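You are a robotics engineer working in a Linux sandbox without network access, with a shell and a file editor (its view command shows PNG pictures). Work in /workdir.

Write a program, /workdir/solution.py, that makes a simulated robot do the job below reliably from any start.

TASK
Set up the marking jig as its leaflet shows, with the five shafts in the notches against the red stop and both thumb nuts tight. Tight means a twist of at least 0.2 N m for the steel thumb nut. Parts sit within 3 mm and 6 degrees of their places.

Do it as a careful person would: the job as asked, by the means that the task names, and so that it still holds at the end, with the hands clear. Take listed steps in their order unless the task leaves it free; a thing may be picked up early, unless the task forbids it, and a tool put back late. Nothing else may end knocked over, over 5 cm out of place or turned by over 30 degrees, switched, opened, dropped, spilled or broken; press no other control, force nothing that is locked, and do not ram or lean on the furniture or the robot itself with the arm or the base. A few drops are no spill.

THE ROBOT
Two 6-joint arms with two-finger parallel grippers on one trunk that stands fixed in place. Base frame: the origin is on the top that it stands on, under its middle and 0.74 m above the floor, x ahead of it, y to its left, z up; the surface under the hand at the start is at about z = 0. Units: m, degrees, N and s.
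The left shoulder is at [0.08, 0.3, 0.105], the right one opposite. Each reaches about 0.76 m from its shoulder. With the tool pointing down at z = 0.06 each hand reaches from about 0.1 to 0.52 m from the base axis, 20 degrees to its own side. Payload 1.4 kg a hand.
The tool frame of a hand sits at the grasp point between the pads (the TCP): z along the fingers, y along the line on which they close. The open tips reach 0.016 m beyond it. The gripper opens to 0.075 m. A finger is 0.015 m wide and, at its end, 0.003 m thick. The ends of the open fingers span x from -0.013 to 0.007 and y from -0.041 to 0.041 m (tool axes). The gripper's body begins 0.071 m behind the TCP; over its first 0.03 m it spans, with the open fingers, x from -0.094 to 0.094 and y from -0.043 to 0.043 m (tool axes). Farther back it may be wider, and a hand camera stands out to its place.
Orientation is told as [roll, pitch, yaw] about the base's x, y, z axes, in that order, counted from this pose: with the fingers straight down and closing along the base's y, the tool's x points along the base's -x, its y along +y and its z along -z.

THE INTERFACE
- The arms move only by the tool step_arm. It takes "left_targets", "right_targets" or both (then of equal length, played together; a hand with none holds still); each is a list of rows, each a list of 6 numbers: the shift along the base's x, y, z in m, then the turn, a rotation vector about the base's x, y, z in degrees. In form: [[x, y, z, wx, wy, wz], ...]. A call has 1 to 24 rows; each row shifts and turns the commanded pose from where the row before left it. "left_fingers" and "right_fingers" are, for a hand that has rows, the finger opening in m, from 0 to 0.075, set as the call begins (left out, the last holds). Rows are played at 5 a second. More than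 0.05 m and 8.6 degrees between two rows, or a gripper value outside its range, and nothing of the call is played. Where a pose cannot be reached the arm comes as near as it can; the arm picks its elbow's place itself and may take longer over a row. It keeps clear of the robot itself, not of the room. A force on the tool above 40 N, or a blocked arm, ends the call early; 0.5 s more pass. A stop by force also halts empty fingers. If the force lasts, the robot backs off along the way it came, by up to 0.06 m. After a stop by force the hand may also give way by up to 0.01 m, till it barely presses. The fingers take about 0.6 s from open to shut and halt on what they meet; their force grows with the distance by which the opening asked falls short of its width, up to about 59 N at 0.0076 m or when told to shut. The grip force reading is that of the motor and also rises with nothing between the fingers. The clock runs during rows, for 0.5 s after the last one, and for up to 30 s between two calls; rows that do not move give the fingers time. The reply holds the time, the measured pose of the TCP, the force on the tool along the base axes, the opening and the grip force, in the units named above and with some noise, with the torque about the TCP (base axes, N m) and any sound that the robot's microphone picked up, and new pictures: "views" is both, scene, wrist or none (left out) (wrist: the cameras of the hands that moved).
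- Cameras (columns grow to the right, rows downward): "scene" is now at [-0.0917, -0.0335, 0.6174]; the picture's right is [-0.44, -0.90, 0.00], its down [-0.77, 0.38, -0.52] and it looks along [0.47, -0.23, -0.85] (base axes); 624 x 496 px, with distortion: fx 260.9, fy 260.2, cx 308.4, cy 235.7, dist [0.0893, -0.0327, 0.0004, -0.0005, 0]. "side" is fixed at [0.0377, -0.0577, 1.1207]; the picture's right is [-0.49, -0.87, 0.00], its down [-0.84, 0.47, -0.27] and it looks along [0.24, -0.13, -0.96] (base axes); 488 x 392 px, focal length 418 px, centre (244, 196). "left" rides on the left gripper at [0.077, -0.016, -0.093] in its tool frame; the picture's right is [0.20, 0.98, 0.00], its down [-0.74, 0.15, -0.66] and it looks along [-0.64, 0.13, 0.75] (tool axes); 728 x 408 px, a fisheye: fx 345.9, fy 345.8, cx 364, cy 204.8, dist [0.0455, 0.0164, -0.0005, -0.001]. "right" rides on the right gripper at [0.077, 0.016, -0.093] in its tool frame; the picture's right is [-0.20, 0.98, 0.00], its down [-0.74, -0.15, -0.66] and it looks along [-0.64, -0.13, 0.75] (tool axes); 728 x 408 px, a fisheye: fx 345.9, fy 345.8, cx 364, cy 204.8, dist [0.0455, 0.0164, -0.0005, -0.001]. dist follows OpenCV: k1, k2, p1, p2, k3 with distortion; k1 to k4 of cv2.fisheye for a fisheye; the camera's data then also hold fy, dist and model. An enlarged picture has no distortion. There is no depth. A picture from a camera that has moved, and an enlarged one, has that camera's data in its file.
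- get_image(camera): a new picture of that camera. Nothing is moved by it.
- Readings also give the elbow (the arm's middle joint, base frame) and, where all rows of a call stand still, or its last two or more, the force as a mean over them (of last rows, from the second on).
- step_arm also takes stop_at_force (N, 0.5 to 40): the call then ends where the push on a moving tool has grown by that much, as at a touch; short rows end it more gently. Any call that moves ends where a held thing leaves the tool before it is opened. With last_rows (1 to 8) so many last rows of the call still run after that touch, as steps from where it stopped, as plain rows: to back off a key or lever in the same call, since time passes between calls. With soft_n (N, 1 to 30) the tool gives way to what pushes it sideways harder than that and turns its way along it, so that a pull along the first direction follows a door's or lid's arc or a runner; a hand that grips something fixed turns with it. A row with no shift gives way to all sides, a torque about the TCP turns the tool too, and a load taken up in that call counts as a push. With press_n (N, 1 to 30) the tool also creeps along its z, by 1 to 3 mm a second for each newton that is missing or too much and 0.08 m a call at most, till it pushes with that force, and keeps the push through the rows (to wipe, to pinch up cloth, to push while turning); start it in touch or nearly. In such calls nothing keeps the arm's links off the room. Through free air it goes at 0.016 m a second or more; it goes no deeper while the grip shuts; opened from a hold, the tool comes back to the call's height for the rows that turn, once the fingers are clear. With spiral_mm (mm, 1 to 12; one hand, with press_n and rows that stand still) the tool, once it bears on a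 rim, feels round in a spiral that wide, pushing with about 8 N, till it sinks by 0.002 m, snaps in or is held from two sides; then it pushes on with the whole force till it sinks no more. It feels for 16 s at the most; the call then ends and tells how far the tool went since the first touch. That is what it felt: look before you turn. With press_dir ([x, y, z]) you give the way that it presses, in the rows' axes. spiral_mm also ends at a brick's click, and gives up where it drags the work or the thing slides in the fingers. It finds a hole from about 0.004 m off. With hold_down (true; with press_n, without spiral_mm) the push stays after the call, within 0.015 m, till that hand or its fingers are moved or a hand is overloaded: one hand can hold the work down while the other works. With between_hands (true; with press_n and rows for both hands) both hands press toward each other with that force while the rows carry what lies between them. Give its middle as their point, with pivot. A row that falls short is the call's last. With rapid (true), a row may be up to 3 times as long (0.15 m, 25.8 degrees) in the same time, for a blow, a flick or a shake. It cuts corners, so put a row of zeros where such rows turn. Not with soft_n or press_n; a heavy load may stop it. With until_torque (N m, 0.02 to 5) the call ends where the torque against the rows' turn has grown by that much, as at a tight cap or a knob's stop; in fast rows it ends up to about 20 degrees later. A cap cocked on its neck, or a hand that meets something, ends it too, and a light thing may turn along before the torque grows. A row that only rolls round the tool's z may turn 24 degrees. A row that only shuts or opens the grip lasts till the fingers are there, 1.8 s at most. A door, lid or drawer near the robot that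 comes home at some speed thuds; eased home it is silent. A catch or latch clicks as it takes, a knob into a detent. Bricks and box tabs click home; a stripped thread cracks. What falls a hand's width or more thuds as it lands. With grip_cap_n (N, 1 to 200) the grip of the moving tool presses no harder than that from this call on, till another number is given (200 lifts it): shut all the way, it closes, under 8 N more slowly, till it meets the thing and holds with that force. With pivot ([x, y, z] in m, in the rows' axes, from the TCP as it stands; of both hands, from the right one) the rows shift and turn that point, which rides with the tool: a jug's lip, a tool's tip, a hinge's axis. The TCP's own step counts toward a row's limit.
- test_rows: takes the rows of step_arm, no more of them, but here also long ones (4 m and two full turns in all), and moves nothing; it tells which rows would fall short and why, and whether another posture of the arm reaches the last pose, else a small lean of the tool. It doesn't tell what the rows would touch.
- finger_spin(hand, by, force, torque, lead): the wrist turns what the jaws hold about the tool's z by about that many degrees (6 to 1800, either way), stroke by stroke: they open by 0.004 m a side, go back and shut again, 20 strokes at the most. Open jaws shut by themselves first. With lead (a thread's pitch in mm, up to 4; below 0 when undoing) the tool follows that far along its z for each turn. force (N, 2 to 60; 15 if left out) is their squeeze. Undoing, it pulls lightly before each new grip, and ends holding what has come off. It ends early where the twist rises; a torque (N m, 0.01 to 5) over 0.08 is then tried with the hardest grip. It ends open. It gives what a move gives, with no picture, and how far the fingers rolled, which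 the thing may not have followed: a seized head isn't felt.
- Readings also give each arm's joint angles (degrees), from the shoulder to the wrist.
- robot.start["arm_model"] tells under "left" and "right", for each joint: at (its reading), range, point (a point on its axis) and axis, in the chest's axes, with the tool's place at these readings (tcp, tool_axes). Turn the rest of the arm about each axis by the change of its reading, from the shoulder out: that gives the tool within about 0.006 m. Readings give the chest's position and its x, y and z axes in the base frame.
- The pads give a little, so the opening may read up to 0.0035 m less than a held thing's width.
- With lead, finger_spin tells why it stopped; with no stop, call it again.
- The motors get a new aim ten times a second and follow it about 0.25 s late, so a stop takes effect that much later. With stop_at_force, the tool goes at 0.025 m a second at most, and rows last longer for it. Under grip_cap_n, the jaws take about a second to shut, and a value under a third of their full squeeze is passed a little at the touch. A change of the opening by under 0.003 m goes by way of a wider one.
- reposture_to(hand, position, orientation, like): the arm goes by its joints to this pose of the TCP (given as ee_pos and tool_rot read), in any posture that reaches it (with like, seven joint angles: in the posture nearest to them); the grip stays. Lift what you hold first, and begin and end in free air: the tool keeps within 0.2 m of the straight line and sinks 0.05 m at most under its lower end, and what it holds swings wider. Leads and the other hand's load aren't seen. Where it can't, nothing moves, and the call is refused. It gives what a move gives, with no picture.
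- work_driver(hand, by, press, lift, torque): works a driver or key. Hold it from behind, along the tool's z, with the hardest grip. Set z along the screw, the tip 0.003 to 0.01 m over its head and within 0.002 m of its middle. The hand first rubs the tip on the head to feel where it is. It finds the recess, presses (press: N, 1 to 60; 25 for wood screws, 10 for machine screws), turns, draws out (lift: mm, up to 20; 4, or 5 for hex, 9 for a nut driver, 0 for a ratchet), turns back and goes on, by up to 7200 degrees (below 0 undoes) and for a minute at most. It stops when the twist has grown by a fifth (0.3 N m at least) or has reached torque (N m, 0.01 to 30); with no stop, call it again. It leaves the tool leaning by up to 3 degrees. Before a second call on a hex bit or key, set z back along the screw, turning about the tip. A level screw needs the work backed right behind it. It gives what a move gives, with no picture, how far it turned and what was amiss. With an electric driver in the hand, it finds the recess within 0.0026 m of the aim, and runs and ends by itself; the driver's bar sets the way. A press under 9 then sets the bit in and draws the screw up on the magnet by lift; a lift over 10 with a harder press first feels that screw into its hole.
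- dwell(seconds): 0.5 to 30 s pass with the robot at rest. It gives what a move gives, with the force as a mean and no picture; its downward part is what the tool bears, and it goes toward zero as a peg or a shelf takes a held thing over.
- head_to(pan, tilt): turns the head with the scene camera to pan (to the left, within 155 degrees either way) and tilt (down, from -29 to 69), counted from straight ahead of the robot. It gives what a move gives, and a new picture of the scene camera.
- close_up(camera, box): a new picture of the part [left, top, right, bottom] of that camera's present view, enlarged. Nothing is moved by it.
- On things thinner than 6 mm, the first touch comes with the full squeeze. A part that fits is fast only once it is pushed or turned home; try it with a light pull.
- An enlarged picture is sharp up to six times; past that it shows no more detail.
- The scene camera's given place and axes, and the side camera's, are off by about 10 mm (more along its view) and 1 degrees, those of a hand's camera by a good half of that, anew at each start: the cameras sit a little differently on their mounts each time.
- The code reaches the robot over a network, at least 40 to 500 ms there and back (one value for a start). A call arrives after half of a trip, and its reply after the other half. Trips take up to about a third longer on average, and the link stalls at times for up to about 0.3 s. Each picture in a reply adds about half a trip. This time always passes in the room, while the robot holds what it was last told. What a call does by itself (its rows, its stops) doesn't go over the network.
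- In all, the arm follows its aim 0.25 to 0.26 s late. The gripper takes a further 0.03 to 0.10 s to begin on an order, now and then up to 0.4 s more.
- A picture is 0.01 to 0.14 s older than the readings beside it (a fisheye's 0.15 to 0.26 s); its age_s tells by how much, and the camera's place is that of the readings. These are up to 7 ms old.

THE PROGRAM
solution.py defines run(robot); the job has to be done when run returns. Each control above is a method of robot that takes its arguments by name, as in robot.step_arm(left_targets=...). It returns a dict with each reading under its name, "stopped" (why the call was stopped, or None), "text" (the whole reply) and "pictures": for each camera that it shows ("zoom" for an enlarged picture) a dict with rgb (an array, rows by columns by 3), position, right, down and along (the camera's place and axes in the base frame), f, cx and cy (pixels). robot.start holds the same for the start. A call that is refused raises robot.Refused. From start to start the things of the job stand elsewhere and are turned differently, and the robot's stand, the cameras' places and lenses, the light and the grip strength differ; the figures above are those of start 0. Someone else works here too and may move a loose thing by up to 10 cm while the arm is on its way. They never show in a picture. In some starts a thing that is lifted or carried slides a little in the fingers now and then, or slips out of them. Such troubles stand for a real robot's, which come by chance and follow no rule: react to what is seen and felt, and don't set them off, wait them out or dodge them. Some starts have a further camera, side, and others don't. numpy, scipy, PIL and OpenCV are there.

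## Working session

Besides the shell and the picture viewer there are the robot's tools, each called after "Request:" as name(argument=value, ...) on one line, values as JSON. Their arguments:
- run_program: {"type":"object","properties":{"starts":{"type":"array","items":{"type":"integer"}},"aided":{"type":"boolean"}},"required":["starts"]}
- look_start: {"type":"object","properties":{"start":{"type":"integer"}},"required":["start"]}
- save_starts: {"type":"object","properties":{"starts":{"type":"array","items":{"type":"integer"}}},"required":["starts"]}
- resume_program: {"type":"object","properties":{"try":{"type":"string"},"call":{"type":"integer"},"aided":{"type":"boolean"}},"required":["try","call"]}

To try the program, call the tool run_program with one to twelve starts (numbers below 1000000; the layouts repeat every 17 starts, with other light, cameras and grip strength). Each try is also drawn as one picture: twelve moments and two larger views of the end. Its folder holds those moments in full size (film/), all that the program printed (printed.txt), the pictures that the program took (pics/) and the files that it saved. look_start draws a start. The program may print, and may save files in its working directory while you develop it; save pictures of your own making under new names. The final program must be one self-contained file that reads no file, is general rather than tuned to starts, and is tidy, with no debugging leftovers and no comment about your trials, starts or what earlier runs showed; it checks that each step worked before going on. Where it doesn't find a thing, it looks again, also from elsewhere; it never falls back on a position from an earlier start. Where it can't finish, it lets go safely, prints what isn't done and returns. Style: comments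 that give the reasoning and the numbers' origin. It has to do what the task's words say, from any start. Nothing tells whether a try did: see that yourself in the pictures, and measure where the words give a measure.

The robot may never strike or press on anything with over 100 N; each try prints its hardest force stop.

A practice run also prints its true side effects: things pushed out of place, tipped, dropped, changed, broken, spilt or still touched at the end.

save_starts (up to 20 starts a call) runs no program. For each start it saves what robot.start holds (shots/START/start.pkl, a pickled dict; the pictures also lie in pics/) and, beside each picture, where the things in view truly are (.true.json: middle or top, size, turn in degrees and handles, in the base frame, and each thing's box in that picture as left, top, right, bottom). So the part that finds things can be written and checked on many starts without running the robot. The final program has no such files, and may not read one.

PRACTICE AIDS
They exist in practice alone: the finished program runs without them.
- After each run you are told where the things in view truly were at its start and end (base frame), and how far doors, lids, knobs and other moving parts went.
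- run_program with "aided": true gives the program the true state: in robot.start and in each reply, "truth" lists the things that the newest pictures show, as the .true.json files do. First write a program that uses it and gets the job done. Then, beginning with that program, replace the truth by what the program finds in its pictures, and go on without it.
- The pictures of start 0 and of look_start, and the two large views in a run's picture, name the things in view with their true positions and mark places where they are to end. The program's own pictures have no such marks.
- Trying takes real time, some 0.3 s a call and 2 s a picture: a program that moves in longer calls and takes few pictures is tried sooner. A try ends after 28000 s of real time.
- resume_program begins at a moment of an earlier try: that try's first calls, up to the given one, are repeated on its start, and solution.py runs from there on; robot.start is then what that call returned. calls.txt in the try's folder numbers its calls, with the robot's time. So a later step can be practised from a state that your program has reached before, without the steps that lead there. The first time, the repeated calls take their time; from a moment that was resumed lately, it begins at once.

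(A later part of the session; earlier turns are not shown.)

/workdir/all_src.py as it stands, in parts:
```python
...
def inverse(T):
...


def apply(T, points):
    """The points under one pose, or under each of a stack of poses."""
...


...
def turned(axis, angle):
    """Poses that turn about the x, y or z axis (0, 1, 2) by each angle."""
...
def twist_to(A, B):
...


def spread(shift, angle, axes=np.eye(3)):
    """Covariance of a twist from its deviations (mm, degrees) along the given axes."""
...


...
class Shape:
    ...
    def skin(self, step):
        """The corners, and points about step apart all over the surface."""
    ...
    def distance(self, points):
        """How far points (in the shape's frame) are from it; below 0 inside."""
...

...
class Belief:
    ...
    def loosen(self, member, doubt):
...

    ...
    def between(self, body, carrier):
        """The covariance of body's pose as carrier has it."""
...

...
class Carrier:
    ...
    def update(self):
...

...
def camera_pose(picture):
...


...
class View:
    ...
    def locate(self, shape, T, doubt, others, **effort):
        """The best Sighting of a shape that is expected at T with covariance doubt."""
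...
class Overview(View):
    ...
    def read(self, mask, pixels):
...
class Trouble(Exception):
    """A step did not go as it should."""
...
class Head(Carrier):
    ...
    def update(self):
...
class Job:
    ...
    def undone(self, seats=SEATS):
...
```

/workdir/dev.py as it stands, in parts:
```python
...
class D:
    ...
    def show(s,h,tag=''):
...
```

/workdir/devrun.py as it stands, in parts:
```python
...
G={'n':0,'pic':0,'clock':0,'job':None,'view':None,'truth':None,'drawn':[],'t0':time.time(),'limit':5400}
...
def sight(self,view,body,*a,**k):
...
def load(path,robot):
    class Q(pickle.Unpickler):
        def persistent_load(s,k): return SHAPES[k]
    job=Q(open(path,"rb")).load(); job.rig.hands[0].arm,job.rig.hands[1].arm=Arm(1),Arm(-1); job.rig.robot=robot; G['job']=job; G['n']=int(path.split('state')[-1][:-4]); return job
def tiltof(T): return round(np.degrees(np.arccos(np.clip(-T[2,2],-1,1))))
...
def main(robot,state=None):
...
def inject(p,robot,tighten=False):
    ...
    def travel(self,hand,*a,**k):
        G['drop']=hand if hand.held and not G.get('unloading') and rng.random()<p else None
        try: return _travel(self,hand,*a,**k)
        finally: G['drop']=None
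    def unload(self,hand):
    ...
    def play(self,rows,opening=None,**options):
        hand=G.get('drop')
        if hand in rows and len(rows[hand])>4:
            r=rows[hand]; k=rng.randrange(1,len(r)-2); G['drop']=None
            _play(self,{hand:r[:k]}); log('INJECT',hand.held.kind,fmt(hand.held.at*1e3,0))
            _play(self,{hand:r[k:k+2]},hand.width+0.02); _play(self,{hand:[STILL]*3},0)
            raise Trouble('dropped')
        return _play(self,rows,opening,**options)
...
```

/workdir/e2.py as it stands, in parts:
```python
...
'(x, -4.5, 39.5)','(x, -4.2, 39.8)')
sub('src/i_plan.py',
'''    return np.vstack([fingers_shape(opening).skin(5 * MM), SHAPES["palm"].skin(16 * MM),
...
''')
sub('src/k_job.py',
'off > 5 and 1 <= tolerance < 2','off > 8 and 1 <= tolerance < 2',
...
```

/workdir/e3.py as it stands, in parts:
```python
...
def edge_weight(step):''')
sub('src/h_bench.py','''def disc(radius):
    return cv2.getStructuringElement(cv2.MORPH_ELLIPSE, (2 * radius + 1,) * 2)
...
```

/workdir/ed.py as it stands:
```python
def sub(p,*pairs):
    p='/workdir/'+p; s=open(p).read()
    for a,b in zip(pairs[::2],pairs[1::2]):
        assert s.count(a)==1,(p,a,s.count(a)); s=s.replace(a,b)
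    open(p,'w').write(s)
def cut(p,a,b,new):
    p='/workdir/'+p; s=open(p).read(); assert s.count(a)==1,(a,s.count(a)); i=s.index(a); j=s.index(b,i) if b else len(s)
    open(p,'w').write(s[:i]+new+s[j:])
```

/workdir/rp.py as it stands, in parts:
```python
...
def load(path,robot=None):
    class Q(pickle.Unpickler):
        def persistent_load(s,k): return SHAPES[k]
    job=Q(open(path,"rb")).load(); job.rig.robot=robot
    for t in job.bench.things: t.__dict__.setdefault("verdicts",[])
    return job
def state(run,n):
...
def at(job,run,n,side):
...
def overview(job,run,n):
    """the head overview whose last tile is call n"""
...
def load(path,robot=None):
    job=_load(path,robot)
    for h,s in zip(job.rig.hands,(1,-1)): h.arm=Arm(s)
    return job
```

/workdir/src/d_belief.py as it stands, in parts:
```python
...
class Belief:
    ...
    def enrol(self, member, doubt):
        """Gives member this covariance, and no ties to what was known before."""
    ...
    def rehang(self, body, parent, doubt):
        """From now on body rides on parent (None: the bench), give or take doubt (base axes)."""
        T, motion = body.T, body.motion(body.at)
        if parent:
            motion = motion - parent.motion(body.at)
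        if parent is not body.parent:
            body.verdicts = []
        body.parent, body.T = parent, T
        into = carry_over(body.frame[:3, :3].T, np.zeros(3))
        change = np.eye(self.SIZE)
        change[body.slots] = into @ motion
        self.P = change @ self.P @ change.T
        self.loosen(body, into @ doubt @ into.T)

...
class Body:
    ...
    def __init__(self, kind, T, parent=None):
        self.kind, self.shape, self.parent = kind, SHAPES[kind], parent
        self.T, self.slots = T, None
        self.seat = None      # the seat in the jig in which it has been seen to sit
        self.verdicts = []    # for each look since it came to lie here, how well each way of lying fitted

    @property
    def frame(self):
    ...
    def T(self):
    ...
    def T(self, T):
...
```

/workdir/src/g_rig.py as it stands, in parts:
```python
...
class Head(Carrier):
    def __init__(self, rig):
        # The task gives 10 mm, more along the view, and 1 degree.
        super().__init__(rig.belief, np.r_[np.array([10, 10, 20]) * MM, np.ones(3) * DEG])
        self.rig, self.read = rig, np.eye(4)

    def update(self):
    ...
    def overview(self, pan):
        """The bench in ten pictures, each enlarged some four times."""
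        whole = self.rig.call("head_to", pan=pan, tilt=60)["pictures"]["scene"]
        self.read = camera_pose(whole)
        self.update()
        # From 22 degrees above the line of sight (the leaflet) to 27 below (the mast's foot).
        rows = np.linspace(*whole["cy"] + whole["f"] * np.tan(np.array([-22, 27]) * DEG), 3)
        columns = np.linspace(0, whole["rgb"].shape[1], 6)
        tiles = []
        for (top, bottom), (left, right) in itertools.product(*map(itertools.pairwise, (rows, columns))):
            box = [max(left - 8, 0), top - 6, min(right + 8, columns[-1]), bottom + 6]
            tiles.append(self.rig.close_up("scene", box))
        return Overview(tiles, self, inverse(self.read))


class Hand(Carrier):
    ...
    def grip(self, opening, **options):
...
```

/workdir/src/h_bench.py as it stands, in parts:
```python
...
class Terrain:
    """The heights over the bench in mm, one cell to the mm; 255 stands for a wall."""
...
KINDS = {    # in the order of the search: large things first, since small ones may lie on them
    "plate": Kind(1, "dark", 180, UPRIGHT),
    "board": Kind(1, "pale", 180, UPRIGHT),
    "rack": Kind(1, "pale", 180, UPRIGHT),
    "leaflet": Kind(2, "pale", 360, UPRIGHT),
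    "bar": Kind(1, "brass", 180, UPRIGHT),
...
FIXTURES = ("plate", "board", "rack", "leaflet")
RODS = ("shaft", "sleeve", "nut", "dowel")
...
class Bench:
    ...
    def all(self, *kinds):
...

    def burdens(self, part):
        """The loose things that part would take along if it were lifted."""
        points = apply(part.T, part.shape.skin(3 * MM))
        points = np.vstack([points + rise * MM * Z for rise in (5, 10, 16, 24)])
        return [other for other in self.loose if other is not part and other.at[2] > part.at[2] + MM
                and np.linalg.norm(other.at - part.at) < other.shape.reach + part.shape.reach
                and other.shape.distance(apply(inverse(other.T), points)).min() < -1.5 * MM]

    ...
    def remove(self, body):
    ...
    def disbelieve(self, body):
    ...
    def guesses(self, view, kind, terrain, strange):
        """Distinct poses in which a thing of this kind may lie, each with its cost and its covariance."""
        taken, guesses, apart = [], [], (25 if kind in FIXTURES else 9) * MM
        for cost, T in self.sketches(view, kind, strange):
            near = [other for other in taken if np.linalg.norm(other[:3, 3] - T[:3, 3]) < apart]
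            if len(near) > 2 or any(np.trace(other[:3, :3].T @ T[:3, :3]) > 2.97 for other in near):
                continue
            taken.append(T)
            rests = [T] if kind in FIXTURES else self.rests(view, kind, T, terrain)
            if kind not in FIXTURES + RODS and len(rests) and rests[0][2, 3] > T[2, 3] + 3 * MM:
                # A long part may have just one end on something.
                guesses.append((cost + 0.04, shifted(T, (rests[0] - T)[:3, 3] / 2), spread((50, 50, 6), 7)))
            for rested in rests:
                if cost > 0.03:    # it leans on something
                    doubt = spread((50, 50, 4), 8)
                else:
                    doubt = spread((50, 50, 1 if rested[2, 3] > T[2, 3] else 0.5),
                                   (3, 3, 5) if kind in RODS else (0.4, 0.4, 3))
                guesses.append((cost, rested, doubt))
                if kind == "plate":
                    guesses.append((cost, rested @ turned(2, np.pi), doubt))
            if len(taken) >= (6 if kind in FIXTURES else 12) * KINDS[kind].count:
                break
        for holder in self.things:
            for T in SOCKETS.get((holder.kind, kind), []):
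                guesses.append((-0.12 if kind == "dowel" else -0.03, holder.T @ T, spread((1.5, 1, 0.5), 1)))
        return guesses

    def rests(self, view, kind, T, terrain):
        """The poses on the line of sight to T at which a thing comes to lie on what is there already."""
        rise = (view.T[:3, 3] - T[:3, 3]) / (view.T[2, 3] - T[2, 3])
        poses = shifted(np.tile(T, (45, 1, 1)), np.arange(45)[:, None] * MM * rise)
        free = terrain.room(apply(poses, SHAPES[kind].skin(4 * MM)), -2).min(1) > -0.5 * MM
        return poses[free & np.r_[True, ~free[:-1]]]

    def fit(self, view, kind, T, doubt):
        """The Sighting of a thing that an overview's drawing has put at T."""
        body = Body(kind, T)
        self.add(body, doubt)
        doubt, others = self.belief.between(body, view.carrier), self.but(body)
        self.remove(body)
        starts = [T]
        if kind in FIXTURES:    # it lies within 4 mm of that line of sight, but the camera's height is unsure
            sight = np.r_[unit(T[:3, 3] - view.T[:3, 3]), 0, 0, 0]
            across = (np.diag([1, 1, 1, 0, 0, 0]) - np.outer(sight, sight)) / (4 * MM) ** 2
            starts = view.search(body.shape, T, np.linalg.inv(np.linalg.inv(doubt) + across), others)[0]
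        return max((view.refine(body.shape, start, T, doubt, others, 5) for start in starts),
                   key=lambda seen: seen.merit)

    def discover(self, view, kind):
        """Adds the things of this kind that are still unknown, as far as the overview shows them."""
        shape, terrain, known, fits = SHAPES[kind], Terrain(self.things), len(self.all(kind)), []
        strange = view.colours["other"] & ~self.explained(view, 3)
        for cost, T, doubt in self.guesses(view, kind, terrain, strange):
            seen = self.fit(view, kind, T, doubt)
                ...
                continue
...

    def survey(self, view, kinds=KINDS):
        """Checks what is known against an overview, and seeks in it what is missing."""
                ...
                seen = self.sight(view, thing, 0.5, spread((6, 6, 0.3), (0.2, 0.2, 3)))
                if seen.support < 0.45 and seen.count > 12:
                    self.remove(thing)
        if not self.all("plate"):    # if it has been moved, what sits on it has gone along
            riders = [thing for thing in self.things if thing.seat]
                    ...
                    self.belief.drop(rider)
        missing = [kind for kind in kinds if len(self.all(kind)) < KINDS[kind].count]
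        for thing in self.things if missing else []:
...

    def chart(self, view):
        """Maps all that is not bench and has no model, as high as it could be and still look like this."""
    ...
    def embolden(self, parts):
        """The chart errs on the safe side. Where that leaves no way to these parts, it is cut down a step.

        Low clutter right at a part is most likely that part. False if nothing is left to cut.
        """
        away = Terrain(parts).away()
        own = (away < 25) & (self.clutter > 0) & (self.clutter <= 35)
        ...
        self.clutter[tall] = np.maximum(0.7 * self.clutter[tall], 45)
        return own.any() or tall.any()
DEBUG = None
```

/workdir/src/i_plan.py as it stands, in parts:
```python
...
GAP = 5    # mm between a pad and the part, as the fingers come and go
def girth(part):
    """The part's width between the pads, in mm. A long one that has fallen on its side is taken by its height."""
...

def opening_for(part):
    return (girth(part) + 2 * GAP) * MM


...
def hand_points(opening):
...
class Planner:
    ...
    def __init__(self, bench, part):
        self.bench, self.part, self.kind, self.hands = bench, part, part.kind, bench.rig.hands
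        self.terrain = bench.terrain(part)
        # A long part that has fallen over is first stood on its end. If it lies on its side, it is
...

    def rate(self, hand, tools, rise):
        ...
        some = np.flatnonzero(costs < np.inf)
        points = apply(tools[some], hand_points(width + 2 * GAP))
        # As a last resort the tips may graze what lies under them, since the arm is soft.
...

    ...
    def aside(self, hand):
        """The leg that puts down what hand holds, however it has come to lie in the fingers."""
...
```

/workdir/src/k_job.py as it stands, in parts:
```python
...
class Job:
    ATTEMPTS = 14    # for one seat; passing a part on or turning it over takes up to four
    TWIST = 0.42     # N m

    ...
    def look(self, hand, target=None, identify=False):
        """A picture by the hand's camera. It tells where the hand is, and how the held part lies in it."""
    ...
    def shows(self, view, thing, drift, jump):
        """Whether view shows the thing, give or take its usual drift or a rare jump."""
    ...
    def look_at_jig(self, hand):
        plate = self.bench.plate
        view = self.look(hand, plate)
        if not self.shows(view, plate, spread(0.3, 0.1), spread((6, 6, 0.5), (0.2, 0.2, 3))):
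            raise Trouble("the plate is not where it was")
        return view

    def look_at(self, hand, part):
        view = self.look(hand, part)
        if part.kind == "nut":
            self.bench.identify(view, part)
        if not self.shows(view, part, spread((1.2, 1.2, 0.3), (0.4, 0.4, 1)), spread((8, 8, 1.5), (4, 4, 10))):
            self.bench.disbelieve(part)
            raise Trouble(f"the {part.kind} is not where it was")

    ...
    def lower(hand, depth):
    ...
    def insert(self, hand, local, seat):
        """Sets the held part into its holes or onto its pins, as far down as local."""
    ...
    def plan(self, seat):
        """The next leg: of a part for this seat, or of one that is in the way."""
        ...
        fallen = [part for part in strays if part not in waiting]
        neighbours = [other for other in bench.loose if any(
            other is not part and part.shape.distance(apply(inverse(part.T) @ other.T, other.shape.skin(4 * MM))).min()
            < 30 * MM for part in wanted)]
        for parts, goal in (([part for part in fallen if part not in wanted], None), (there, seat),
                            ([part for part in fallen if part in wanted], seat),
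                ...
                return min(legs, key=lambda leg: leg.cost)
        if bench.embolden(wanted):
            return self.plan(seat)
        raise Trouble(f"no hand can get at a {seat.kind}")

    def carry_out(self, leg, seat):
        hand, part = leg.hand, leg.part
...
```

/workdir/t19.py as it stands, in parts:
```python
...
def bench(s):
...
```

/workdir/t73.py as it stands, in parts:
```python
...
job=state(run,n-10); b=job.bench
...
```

```bash
cd /workdir && cp -r src old/src_035 && cat > e1.py <<'E'
from ed import *
sub('src/k_job.py','''        view = self.look(hand, plate)
        if not self.shows(view, plate, spread(0.3, 0.1), spread((6, 6, 0.5), (0.2, 0.2, 3))):
            raise Trouble("the plate is not where it was")
''','''        view = self.look(hand, plate)
        self.belief.rehang(plate, None, spread(0.3, 0.1))
        # No wide search: often just one long edge is in sight, and that fits anywhere along itself.
        # In the shadow of the parts, as little as a third of the dark plate's edges shows.
        if self.bench.sight(view, plate, 0.45).support < 0.25:
            raise Trouble("the plate is not where it was")
''',
'''        if bench.embolden(wanted):
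            return self.plan(seat)
        raise''','''        if bench.embolden(wanted):
            return self.plan(seat)
        for part in wanted:    # what is out of reach may be a look-alike that keeps the true one from being sought
            bench.disbelieve(part)
        raise''',
'ATTEMPTS = 14 ','ATTEMPTS = 18 ')
cut('src/h_bench.py','''                if seen.support < 0.45 and seen.count > 12:
                    self.remove(thing)
''','''        missing = [kind''','''                if seen.support < 0.45 and seen.count > 12:
                    self.lose(view, thing)
''')
sub('src/h_bench.py','''    def survey(self, view, kinds=KINDS):''','''    def lose(self, view, thing):
        """Gives up a thing that the overview does not show.

        But parts may hide much of the plate: it stays, unless it shows elsewhere. Then they have gone along.
        """
        riders = [other for other in self.things if other.parent is thing]
        if not riders:
            self.remove(thing)
            return
        self.things = [other for other in self.things if other is not thing and other not in riders]
        self.discover(view, "plate")
        for found in self.all("plate"):
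            thing.T = found.T @ turned(2, np.pi * (found.T[:3, 0] @ thing.T[:3, 0] < 0))
            self.remove(found)
            self.belief.enrol(thing, spread((4, 4, 0.5), (0.2, 0.2, 1)))
        self.things += [thing] + riders

    def survey(self, view, kinds=KINDS):''',
'''np.tile(T, (45, 1, 1)), np.arange(45)[:, None]''','''np.tile(T, (70, 1, 1)), np.arange(70)[:, None]''',
'''        shape, terrain, known, fits = SHAPES[kind], Terrain(self.things), len(self.all(kind)), []
''','''        shape, known, fits = SHAPES[kind], len(self.all(kind)), []
        terrain = Terrain([thing for thing in self.things if thing.kind != "leaflet"])    # that is too steep to lie on
''',
'''                if cost > 0.03:    # it leans on something
''','''                if cost > 0.03 or kind not in RODS and rested[2, 3] > T[2, 3] + 3 * MM:    # it leans on something
''',
'''        if kind in FIXTURES:    # it lies''','''        if kind not in RODS:    # it lies''',
'''        """The chart errs on the safe side. Where that leaves no way to these parts, it is cut down a step.

        Low clutter right at a part is most likely that part. False if nothing is left to cut.
        """''','''        """The chart errs on the safe side. Where that leaves no way to these parts, it is cut down a step.

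        Low clutter right at a part is most likely that part. As the last step, the pointed fingers
        may wedge in between round things, which roll aside. False if no step is left.
        """''',
'''        return own.any() or tall.any()
''','''        if own.any() or tall.any():
            return True
        hemmed = [part for part in parts if not part.crowd]
        for part in hemmed:
            part.crowd = [other for other in self.neighbours(part, 12 * MM) if other.kind in RODS]
        return any(part.crowd for part in hemmed)
''',
'''    def burdens(self, part):''','''    def neighbours(self, part, within):
        return [other for other in self.loose if other is not part and part.shape.distance(
            apply(inverse(part.T) @ other.T, other.shape.skin(4 * MM))).min() < within]

    def burdens(self, part):''')
cut('src/k_job.py','''        neighbours = [other''','''        for parts, goal in (''','''        neighbours = {other: None for part in wanted for other in bench.neighbours(part, 30 * MM)}
''')
sub('src/d_belief.py','''            body.verdicts = []
''','''            body.verdicts, body.crowd = [], []
''','''how well each way of lying fitted
''','''how well each way of lying fitted
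        self.crowd = []       # the round things that the fingers may roll aside to get at it
''')
sub('src/i_plan.py','''def opening_for(part):
    return (girth(part) + 2 * GAP) * MM
''','''def span(part):
    """The opening, in mm, with which the fingers come down around it."""
    return girth(part) + (GAP - 1 if part.crowd else 2 * GAP)


def opening_for(part):
    return span(part) * MM
''','hand_points(width + 2 * GAP))','hand_points(span(self.part)))','bench.terrain(part)','bench.terrain(part, *part.crowd)')
sub('rp.py','''t.__dict__.setdefault("verdicts",[])''','''t.__dict__.setdefault("verdicts",[]); t.__dict__.setdefault("crowd",[])''')
sub('devrun.py','''job.rig.robot=robot; G['job']=job; G['n']''','''job.rig.robot=robot; [t.__dict__.setdefault("crowd",[]) for t in job.bench.things]; G['job']=job; G['n']''')
E
python3 e1.py && sed -n '/def lose/,/def chart/p' src/h_bench.py; export OMP_NUM_THREADS=1; (python3 t73.py 035_start32 593 bar 296,-98,60 > /tmp/a.txt 2>&1 &  python3 t73.py 035_start28 474 bar 333,-163,51 > /tmp/b.txt 2>&1; wait); cat /tmp/a.txt /tmp/b.txt | grep -v '^sk' | cut -c1-170
```

```text
    def lose(self, view, thing):
        """Gives up a thing that the overview does not show.

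        But parts may hide much of the plate: it stays, unless it shows elsewhere. Then they have gone along.
        """
        riders = [other for other in self.things if other.parent is thing]
        if not riders:
            self.remove(thing)
            return
        self.things = [other for other in self.things if other is not thing and other not in riders]
        self.discover(view, "plate")
        for found in self.all("plate"):
            thing.T = found.T @ turned(2, np.pi * (found.T[:3, 0] @ thing.T[:3, 0] < 0))
            self.remove(found)
            self.belief.enrol(thing, spread((4, 4, 0.5), (0.2, 0.2, 1)))
        self.things += [thing] + riders

    def survey(self, view, kinds=KINDS):
        """Checks what is known against an overview, and seeks in it what is missing."""
        for thing in [thing for kind in kinds for thing in self.all(kind)]:
            if not thing.parent:    # what sits in the jig is half hidden; that is checked from near
                seen = self.sight(view, thing, 0.5, spread((6, 6, 0.3), (0.2, 0.2, 3)))
                if seen.support < 0.45 and seen.count > 12:
                    self.lose(view, thing)
        missing = [kind for kind in kinds if len(self.all(kind)) < KINDS[kind].count]
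        for thing in self.things if missing else []:
            view.erase(thing, self.but(thing))
        for kind in missing:
            self.discover(view, kind)

    def chart(self, view):
832
0.04 [430.34 -84.87  29.5 ] [0.98 0.21 0.  ] -> [427.08 -82.5   33.99] [ 0.98  0.17 -0.08] [0.08 0.   1.  ] s0.35 n275 z1.0 True
0.00 [409.58 -81.42  53.  ] [0.98 0.21 0.  ] -> [399.34 -81.45  53.76] [0.98 0.2  0.02] [-0.01 -0.06  1.  ] s0.34 n366 z0.5 False
0.00 [406.05 -80.83  57.  ] [0.98 0.21 0.  ] -> [396.6  -80.64  57.63] [ 0.98  0.19 -0.02] [ 0.03 -0.06  1.  ] s0.38 n373 z0.6 False
0.00 [400.75 -79.95  63.  ] [0.98 0.21 0.  ] -> [392.3  -79.93  62.43] [ 0.98  0.19 -0.03] [ 0.04 -0.07  1.  ] s0.36 n379 z0.6 False
0.00 [397.22 -79.37  67.  ] [0.98 0.21 0.  ] -> [392.01 -79.22  63.99] [ 0.98  0.19 -0.03] [ 0.04 -0.04  1.  ] s0.36 n366 z0.9 False
0.00 [394.57 -78.93  70.  ] [0.98 0.21 0.  ] -> [381.45 -80.21  68.24] [0.98 0.2  0.03] [-0.01 -0.08  1.  ] s0.39 n379 z0.8 False
0.04 [ 326.42 -103.52   29.5 ] [0.98 0.21 0.  ] -> [ 322.25 -102.58   36.07] [ 0.98  0.18 -0.08] [ 0.09 -0.02  1.  ] s0.59 n283 z1.3 True
0.00 [309.87 -99.32  53.  ] [0.98 0.21 0.  ] -> [ 301.27 -101.85   52.24] [ 0.98  0.2  -0.01] [ 0.02 -0.04  1.  ] s0.57 n350 z0.4 True
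0.00 [304.94 -98.06  60.  ] [0.98 0.21 0.  ] -> [ 297.87 -100.77   57.84] [ 0.98  0.19 -0.03] [ 0.04 -0.03  1.  ] s0.57 n358 z0.7 False
0.00 [301.42 -97.17  65.  ] [0.98 0.21 0.  ] -> [298.37 -99.38  61.92] [ 0.98  0.18 -0.07] [ 0.08 -0.03  1.  ] s0.56 n349 z1.0 False
0.00 [297.19 -96.1   71.  ] [0.98 0.21 0.  ] -> [290.82 -99.12  67.62] [ 0.98  0.18 -0.08] [ 0.09 -0.03  1.  ] s0.54 n358 z1.1 False
0.04 [437.89 -76.81  30.  ] [0.96 0.27 0.  ] -> [442.61 -82.52  27.88] [0.97 0.22 0.05] [-0.11  0.26  0.96] s0.44 n154 z2.5 True
0.00 [416.36 -73.62  54.  ] [0.96 0.27 0.  ] -> [402.1  -66.77  55.11] [0.99 0.15 0.08] [-0.1   0.16  0.98] s0.34 n297 z1.7 False
0.00 [411.87 -72.95  59.  ] [0.96 0.27 0.  ] -> [395.91 -71.05  60.77] [1.   0.1  0.02] [-0.03  0.09  1.  ] s0.36 n288 z1.6 False
found bar 0.56 s0.59 [ 298.08 -102.11   53.44]
found bar 0.28 s0.43 [423.68 -76.98  60.4 ]
found bar 0.26 s0.41 [428.59 -77.63  54.84]
found bar 0.25 s0.39 [398.52 -78.61  67.29]
found bar 0.25 s0.36 [398.1  -78.56  67.64]
found bar 0.25 s0.40 [421.97 -76.76  59.73]
found bar 0.24 s0.39 [427.23 -79.17  52.53]
found bar 0.24 s0.39 [420.21 -75.87  63.97]
found bar 0.24 s0.38 [396.02 -78.24  70.19]
found bar 0.24 s0.36 [407.85 -78.04  56.54]
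found bar 0.22 s0.41 [431.68 -78.32  51.34]
found bar 0.20 s0.32 [392.72 -75.36  71.63]
found bar 0.19 s0.34 [402.1  -66.77  55.11]
found bar 0.19 s0.34 [385.98 -68.08  68.92]
found bar 0.19 s0.36 [403.3  -64.77  59.69]
found bar 0.19 s0.36 [388.65 -77.04  71.19]
found bar 0.17 s0.36 [395.91 -71.05  60.77]
found bar 0.03 s0.30 [452.72 -81.03  30.27]
found bar 0.00 s0.30 [450.39 -87.32  29.57]
995
0.04 [ 359.36 -165.38   28.5 ] [0.57 0.82 0.  ] -> [ 348.25 -173.64   33.52] [0.58 0.81 0.  ] [-0.03  0.02  1.  ] s0.69 n252 z0.9 True
0.00 [ 342.43 -159.21   51.  ] [0.57 0.82 0.  ] -> [ 337.76 -166.2    50.01] [0.58 0.82 0.01] [-0.01 -0.01  1.  ] s0.89 n361 z0.3 True
0.04 [ 348.66 -178.75   28.5 ] [0.57 0.82 0.  ] -> [ 339.28 -167.13   47.74] [0.56 0.83 0.03] [-0.02 -0.02  1.  ] s0.89 n350 z3.2 True
0.00 [ 332.14 -172.08   51.  ] [0.57 0.82 0.  ] -> [ 337.73 -166.17   50.05] [0.58 0.82 0.01] [-0.01 -0.01  1.  ] s0.89 n365 z0.3 True
0.04 [ 370.79 -172.69   31.  ] [0.45 0.89 0.  ] -> [ 359.49 -172.03   28.62] [0.51 0.86 0.04] [ 0.03 -0.06  1.  ] s0.46 n218 z0.9 True
0.00 [ 351.42 -165.49   56.  ] [0.45 0.89 0.  ] -> [ 339.2  -167.09   53.45] [ 0.56  0.83 -0.03] [ 0.07 -0.01  1.  ] s0.52 n364 z1.2 True
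0.04 [ 337.97 -170.73   28.5 ] [0.45 0.89 0.  ] -> [ 342.28 -169.55   32.16] [ 0.55  0.83 -0.04] [ 0.08 -0.    1.  ] s0.47 n223 z1.3 True
0.00 [ 321.84 -164.36   51.  ] [0.45 0.89 0.  ] -> [ 337.8  -166.23   49.93] [0.57 0.82 0.01] [-0.01 -0.01  1.  ] s0.89 n361 z1.1 True
0.04 [407.47 -71.82  28.5 ] [0.32 0.95 0.  ] -> [414.37 -72.75  32.64] [0.11 0.98 0.15] [-0.08 -0.14  0.99] s0.32 n252 z2.2 False
0.00 [388.75 -69.15  51.  ] [0.32 0.95 0.  ] -> [389.85 -63.13  47.88] [ 0.25  0.97 -0.07] [0.14 0.04 0.99] s0.31 n341 z1.4 True
0.04 [ 351.34 -157.36   28.5 ] [0.68 0.74 0.  ] -> [ 352.3  -167.44   33.92] [ 0.59  0.81 -0.01] [-0.02  0.03  1.  ] s0.65 n242 z1.3 True
0.00 [ 334.71 -151.49   51.  ] [0.68 0.74 0.  ] -> [ 337.65 -166.12   50.17] [0.58 0.82 0.01] [-0.01 -0.01  1.  ] s0.89 n363 z1.0 True
0.04 [ 359.35 -189.44   28.5 ] [0.7  0.71 0.  ] -> [ 353.67 -177.52   24.96] [ 0.59  0.81 -0.01] [-0.03  0.04  1.  ] s0.69 n192 z1.4 True
0.00 [ 342.43 -182.37   51.  ] [0.7  0.71 0.  ] -> [ 348.42 -173.73   41.4 ] [0.64 0.77 0.  ] [ 0.03 -0.03  1.  ] s0.46 n323 z2.5 True
found bar 0.89 s0.89 [ 337.8  -166.23   49.93]
found bar 0.26 s0.31 [ 322.82 -143.99   50.39]
found bar 0.26 s0.31 [389.85 -63.13  47.88]
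found bar 0.07 s0.32 [414.37 -72.75  32.64]
```

```bash
cd /workdir && cat > t74.py <<'E'
from rp import *
import sys,lib
run,n0=sys.argv[1],int(sys.argv[2])
job=state(run,n0); b=job.bench; head=job.rig.head
for h in job.rig.hands:
    if h.held: b.remove(h.held); h.held=None
    h.q=FOLDED; h.update()
heads=[int(l.split()[0]) for l in open(f'runs/{run}/calls.txt') if 'head_to' in l]
scenes=sorted(glob.glob(f'runs/{run}/pics/*_scene.json'),key=lambda f:int(f.split('/')[-1].split('_')[0]))[1:]
print('errors',head.errors*U,np.sqrt(np.diag(b.belief.P)[head.slots])*U)
for n,f in [(n,f) for n,f in zip(heads,scenes) if n>n0][1:4]:
    head.read=camera_pose(json.load(open(f))); head.update(); v=overview(job,run,n+10); print(n,head.read[:3,3]*1e3,head.read[:3,2])
    for t in b.all('plate','rack','board','nut','stop'):
        d=b.belief.between(t,head)
        s=v.locate(t.shape,t.T,d+spread((6,6,.3),(.2,.2,1)),b.but(t)); print('  ',t.kind,t.at*1e3,f's{s.support:.2f} n{s.count}',twist_to(t.T,s.T)*U,'sd',np.sqrt(np.diag(d))[:3]*1e3)
E
export OMP_NUM_THREADS=1; (python3 t74.py 035_start32 580 > /tmp/a.txt 2>&1 &  python3 t74.py 035_start28 460 > /tmp/b.txt 2>&1; wait); cat /tmp/a.txt /tmp/b.txt | cut -c1-170
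```

```text
errors [-0.25 -0.07  6.72 -1.02 -0.48  0.68] [1.48 1.06 0.43 0.07 0.1  0.17]
594 [-85.7   0.1 615.6] [ 0.5   0.   -0.87]
   plate [265.16 -89.02  -0.25] s0.64 n446 [ 0.33 -0.26 -0.13 -0.04  0.11 -0.07] sd [0.11 0.11 0.17]
   board [421.23 127.48  -0.43] s0.89 n322 [-0.08 -0.04  0.12  0.01  0.01 -0.03] sd [0.07 0.03 0.09]
   rack [265.16 100.12   0.6 ] s0.81 n653 [-0.23 -0.18  0.25  0.07 -0.07  0.03] sd [0.06 0.03 0.1 ]
   nut [408.14  82.65  23.54] s0.83 n78 [ 0.07  0.05 -0.02  0.    0.01 -0.  ] sd [0.09 0.04 0.1 ]
   nut [496.11 101.28   9.24] s0.74 n76 [-0.03  0.02 -0.02  0.    0.03  0.01] sd [0.16 0.06 0.16]
   stop [258.4 -36.   28.9] s0.87 n204 [-0.11  0.17 -0.02 -0.05 -0.02 -0.24] sd [0.12 0.14 0.19]
605 [-99.2 -42.6 615.6] [ 0.41 -0.29 -0.87]
   plate [265.16 -89.02  -0.25] s0.47 n449 [-2.8   9.5  -0.13  0.02  0.04 -0.02] sd [1.04 0.43 0.25]
   board [421.23 127.48  -0.43] s0.91 n327 [-2.47 10.15 -0.14  0.13 -0.    0.01] sd [1.04 0.41 0.33]
   rack [265.16 100.12   0.6 ] s0.80 n671 [-3.07  9.73  0.46  0.15 -0.12  0.03] sd [1.04 0.41 0.26]
   nut [408.14  82.65  23.54] s0.84 n78 [-2.8  10.04 -0.03  0.    0.04  0.02] sd [1.04 0.42 0.31]
   nut [496.11 101.28   9.24] s0.78 n79 [-2.6  10.04 -0.01  0.01  0.    0.01] sd [1.04 0.42 0.36]
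   stop [258.4 -36.   28.9] s0.84 n234 [-3.02 10.02 -0.07 -0.05  0.04 -0.21] sd [1.04 0.43 0.27]
616 [-99.2  42.6 615.6] [ 0.41  0.29 -0.87]
   plate [265.16 -89.02  -0.25] s0.65 n420 [ 8.5  -6.39  0.13 -0.15  0.05 -0.07] sd [0.91 0.66 0.26]
   board [421.23 127.48  -0.43] s0.88 n319 [ 8.11 -6.09  0.16 -0.03 -0.    0.04] sd [0.9  0.65 0.22]
   rack [265.16 100.12   0.6 ] s0.83 n661 [ 7.88 -6.29  0.39 -0.09  0.02  0.05] sd [0.9  0.65 0.17]
   nut [408.14  82.65  23.54] s0.84 n80 [ 8.43 -5.87 -0.   -0.    0.    0.03] sd [0.91 0.65 0.22]
   nut [496.11 101.28   9.24] s0.69 n87 [ 8.29 -6.03  0.01  0.   -0.01  0.02] sd [0.91 0.65 0.28]
   stop [258.4 -36.   28.9] s0.87 n179 [ 8.37 -6.01 -0.03 -0.09  0.06 -0.28] sd [0.91 0.66 0.25]
errors [  0.39  -0.89 -15.99  -0.07  -0.24  -0.12] [1.67 1.08 0.42 0.07 0.11 0.18]
475 [-85.8   0.  615.5] [ 0.5   0.   -0.87]
   plate [ 328.62 -142.34   -0.82] s0.80 n350 [ 0.08 -0.01 -0.16 -0.08 -0.02 -0.07] sd [0.1  0.07 0.17]
   board [413.3   97.86  -0.65] s0.88 n308 [-0.43 -0.15  0.02 -0.08  0.09  0.15] sd [0.09 0.04 0.11]
   rack [283.01  87.22   0.16] s0.84 n659 [-0.17 -0.04  0.2  -0.12 -0.   -0.04] sd [0.1  0.04 0.15]
   stop [ 381.28 -142.58   28.74] s0.70 n203 [ 2.08 -0.04  0.04 -0.1   0.01  0.36] sd [0.12 0.09 0.17]
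   nut [387.88  38.86  23.49] s0.80 n80 [ 0.56 -0.   -0.01 -0.04 -0.    0.  ] sd [0.12 0.07 0.15]
   nut [463.44  29.12  23.11] s0.80 n77 [ 0.01  0.08 -0.02  0.01  0.    0.  ] sd [0.18 0.08 0.18]
486 [-99.1 -42.5 615.5] [ 0.41 -0.29 -0.87]
   plate [ 328.62 -142.34   -0.82] s0.75 n355 [-2.26 -1.73  0.04  0.06  0.05  0.04] sd [1.12 0.39 0.27]
   board [413.3   97.86  -0.65] s0.89 n312 [-2.13 -1.78 -0.25  0.1   0.11  0.23] sd [1.12 0.38 0.34]
   rack [283.01  87.22   0.16] s0.83 n666 [-1.93 -1.86  0.11  0.11  0.02  0.01] sd [1.12 0.38 0.3 ]
   stop [ 381.28 -142.58   28.74] s0.71 n183 [-0.09 -1.84  0.02 -0.1  -0.    0.31] sd [1.12 0.39 0.29]
   nut [387.88  38.86  23.49] s0.84 n76 [-1.37 -1.76 -0.05  0.01  0.01  0.01] sd [1.12 0.39 0.33]
   nut [463.44  29.12  23.11] s0.82 n80 [-1.96 -1.71 -0.08  0.08 -0.03 -0.  ] sd [1.13 0.39 0.36]
497 [-99.1  42.5 615.5] [ 0.41  0.29 -0.87]
   plate [ 328.62 -142.34   -0.82] s0.77 n346 [ 1.27  2.63  0.06 -0.22  0.02 -0.04] sd [1.   0.65 0.32]
   board [413.3   97.86  -0.65] s0.91 n297 [ 0.57  2.86 -0.11 -0.07  0.08  0.21] sd [1.   0.64 0.25]
   rack [283.01  87.22   0.16] s0.84 n666 [ 0.81  2.79  0.08 -0.14  0.13 -0.01] sd [1.   0.64 0.23]
   stop [ 381.28 -142.58   28.74] s0.70 n213 [ 3.44  2.56  0.05 -0.13 -0.03  0.46] sd [1.01 0.65 0.34]
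   nut [387.88  38.86  23.49] s0.84 n75 [ 1.56  2.97 -0.02  0.07  0.04  0.01] sd [1.   0.65 0.26]
   nut [463.44  29.12  23.11] s0.79 n82 [ 1.19  3.01 -0.05 -0.01 -0.05 -0.02] sd [1.01 0.65 0.31]
```

```bash
cd /workdir && cat > e2.py <<'E'
from ed import *
sub('src/g_rig.py','''        self.rig, self.read = rig, np.eye(4)
''','''        self.rig, self.read, self.pan = rig, np.eye(4), 0
''','''        self.read = camera_pose(whole)
''','''        if pan != self.pan:    # the belief has the axis of that turn only to about 10 mm
            self.belief.loosen(self, spread(6, 0.1))
        self.read, self.pan = camera_pose(whole), pan
''')
sub('src/h_bench.py','''        for thing in [thing for kind in kinds for thing in self.all(kind)]:
''','''        # The pale fixtures show best, so they come first and fix the camera.
        for thing in [thing for kind in dict.fromkeys(("rack", "board", *kinds)) for thing in self.all(kind)]:
''','''        for found in self.all("plate"):
            thing.T = found.T @ turned(2, np.pi * (found.T[:3, 0] @ thing.T[:3, 0] < 0))
            self.remove(found)
            self.belief.enrol(thing, spread((4, 4, 0.5), (0.2, 0.2, 1)))
''','''        for found in self.all("plate"):
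            self.remove(found)
            if np.linalg.norm(found.at - thing.at) < 0.12:    # the task says that a thing is moved by 10 cm at most
                thing.T = found.T @ turned(2, np.pi * (found.T[:3, 0] @ thing.T[:3, 0] < 0))
                self.belief.enrol(thing, spread((4, 4, 0.5), (0.2, 0.2, 1)))
''')
sub('rp.py','''    for h,s in zip(job.rig.hands,(1,-1)): h.arm=Arm(s)
''','''    for h,s in zip(job.rig.hands,(1,-1)): h.arm=Arm(s)
    job.rig.head.__dict__.setdefault('pan',0)
''')
sub('devrun.py','''job.rig.robot=robot; [t.''','''job.rig.robot=robot; job.rig.head.__dict__.setdefault('pan',0); [t.''')
E
python3 e2.py; cat > t75.py <<'E'
from rp import *
import sys,lib,time
run,n0,cnt=sys.argv[1],int(sys.argv[2]),int(sys.argv[3])
job=state(run,n0); b=job.bench; head=job.rig.head
for h in job.rig.hands:
    if h.held: b.remove(h.held); h.held=None
    h.q=FOLDED; h.update()
for t in b.loose:
    if len(sys.argv)>4 and t.kind==sys.argv[4]: b.disbelieve(t)
heads=[(int(l.split()[0]),l) for l in open(f'runs/{run}/calls.txt') if 'head_to' in l]
scenes=sorted(glob.glob(f'runs/{run}/pics/*_scene.json'),key=lambda f:int(f.split('/')[-1].split('_')[0]))[1:]
lib.DEBUG=lambda w,*a: print('   ',w,a[0],f'{a[1]:.2f} s{a[2].support:.2f}',a[2].T[:3,3]*1e3) if w=='found' and a[1]>.4 else 0
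for (n,l),f in [(n,f) for n,f in zip(heads,scenes) if n[0]>n0][:cnt]:
    R=camera_pose(json.load(open(f))); pan=round(np.degrees(np.arctan2(R[1,2],R[0,2]))/35)*35
    if pan!=head.pan: b.belief.loosen(head,spread(6,.1))
    head.read,head.pan=R,pan; head.update(); v=overview(job,run,n+10); t0=time.time(); b.survey(v,KINDS if pan==0 else ('plate','bar'))
    print(n,pan,' '.join(f'{t.kind}{np.round(t.at*1e3)}' for t in b.things if not t.seat and t.kind!='leaflet'),sum(bool(t.seat) for t in b.things),round(time.time()-t0))
b.chart(v)
for seat in job.undone()[:1]:
    try:
        leg=job.plan(seat); print(leg.cost,leg.hand.name,leg.part.kind,leg.part.at*1e3,leg.grip[:3,3]*1e3,leg.topple is None,leg.part.crowd)
    except Trouble as e: print(e)
E
export OMP_NUM_THREADS=1; (python3 t75.py 035_start32 580 5 > /tmp/a.txt 2>&1 & ( python3 t75.py 035_start25 488 1 shaft > /tmp/b.txt 2>&1;  python3 t75.py 035_start27 391 1 >> /tmp/b.txt 2>&1;  python3 t75.py 035_start28 460 1 >> /tmp/b.txt 2>&1); wait); cat /tmp/a.txt /tmp/b.txt | cut -c1-270
```

```text
    found bar 0.72 s0.88 [ 292.8  -106.41   43.38]
583 0 plate[265. -89.  -0.] board[421. 127.  -0.] rack[265. 100.   1.] nut[408.  83.  24.] nut[496. 101.   9.] bar[ 291. -106.   46.] 12 16
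594 0 plate[265. -89.  -0.] board[421. 127.  -0.] rack[265. 100.   1.] nut[408.  83.  24.] nut[496. 101.   9.] bar[ 290. -106.   48.] 12 1
605 -35 plate[266. -89.  -0.] board[421. 128.  -0.] rack[265. 100.   1.] nut[408.  83.  24.] nut[496. 102.   9.] bar[ 286. -104.   56.] 12 0
616 35 plate[266. -89.  -0.] board[422. 128.  -0.] rack[265. 100.   1.] nut[408.  83.  24.] nut[496. 101.   9.] bar[ 286. -103.   57.] 12 0
662 0 plate[266. -89.  -0.] board[422. 128.  -0.] rack[266. 100.   1.] nut[408.  83.  24.] nut[496. 102.   9.] bar[ 286. -103.   57.] 12 1
1.1096164980934171 right bar [ 285.84 -103.46   56.67] [16.   0.  11.5] True []
    found shaft 0.62 s0.85 [ 225.29 -210.83   28.64]
    found shaft 0.54 s0.53 [532.93 314.59   5.94]
    found shaft 0.45 s0.51 [533.03 278.98   5.94]
    found shaft 0.44 s0.75 [563.51 563.91  16.48]
    found shaft 0.42 s0.55 [313.11 164.7    6.05]
    found shaft 0.42 s0.61 [315.74 179.09   6.04]
489 0 plate[ 256. -306.   -0.] board[ 421. -106.   -0.] rack[ 197. -112.    0.] bar[ 467. -444.    6.] nut[ 475. -250.    9.] nut[ 448. -169.   23.] shaft[ 226. -211.   28.] 11 7
0.50129862139508 right shaft [ 225.5  -211.06   28.23] [-11.53   0.03  -0.51] True []
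392 0 plate[273. -84.  -1.] board[379. 182.  -1.] rack[230. 159.   1.] bar[ 416. -110.    5.] shaft[230. 126.  21.] shaft[229.  95.  21.] nut[413. 157.  23.] nut[298. 176.   9.] shaft[245. 113.  23.] 9 1
0.3838565105171074 right shaft [229.38  95.03  20.81] [ 0.04 11.5   1.  ] True [<lib.Body object at 0x7f30f9e37430>]
    found bar 0.89 s0.89 [ 337.9  -166.23   49.9 ]
464 0 plate[ 329. -142.   -1.] board[413.  98.  -1.] rack[283.  87.   0.] nut[388.  39.  24.] nut[463.  29.  23.] bar[ 338. -166.   50.] 12 7
1.0458005380925364 right bar [ 337.93 -166.23   49.9 ] [ 1.   0.  13.5] True []
```

```bash
cd /workdir && cat > e3.py <<'E'
from ed import *
sub('src/k_job.py','''        for part in wanted:    # what is out of reach may be a look-alike that keeps the true one from being sought
            bench.disbelieve(part)
''','''        for part in wanted:    # what is out of reach may be a look-alike that keeps the true one from being sought
            if part not in waiting:
                bench.disbelieve(part)
''','''        if not self.shows(view, part, spread((1.2, 1.2, 0.3), (0.4, 0.4, 1)), spread((8, 8, 1.5), (4, 4, 10))):
''','''        # From the head, a long part that leans on something looks much like one that lies lower.
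        jump = spread((8, 8, 5 if part.kind not in RODS and part.at[2] > 20 * MM else 1.5), (4, 4, 10))
        if not self.shows(view, part, spread((1.2, 1.2, 0.3), (0.4, 0.4, 1)), jump):
''')
sub('devrun.py','''and rng.random()<p else None
''','''and rng.random()<p else None
        if hand.held and hand.held.kind=='bar' and not G.get('unloading') and not G.get('bar'): G['bar']=1; G['drop']=hand
''','''k=rng.randrange(1,len(r)-2);''','''k=rng.randrange(1,len(r)-2); k=max(k,int(.6*len(r))) if hand.held.kind=='bar' and len(r)>8 else k;''')
E
python3 e3.py; cat > solution.py <<'E'
import sys; sys.path.insert(0,'/workdir')
from devrun import *
Job.ATTEMPTS=12
G['limit']=4200
def run(robot):
    inject(0.22,robot); main(robot)
E
export OMP_NUM_THREADS=1; (python3 t70.py 034_start85 034_start88  > /tmp/a.txt 2>&1 & python3 t70.py 034_start90 034_start93 > /tmp/b.txt 2>&1; wait); cat /tmp/a.txt /tmp/b.txt; python3 -c "import devrun"; rm -f log.txt
```

```text
034_start85 missing {} behind [] 69
034_start88 missing {'leaflet': 1} behind [] 74
034_start90 missing {} behind [] 60
034_start93 missing {} behind [] 68
```

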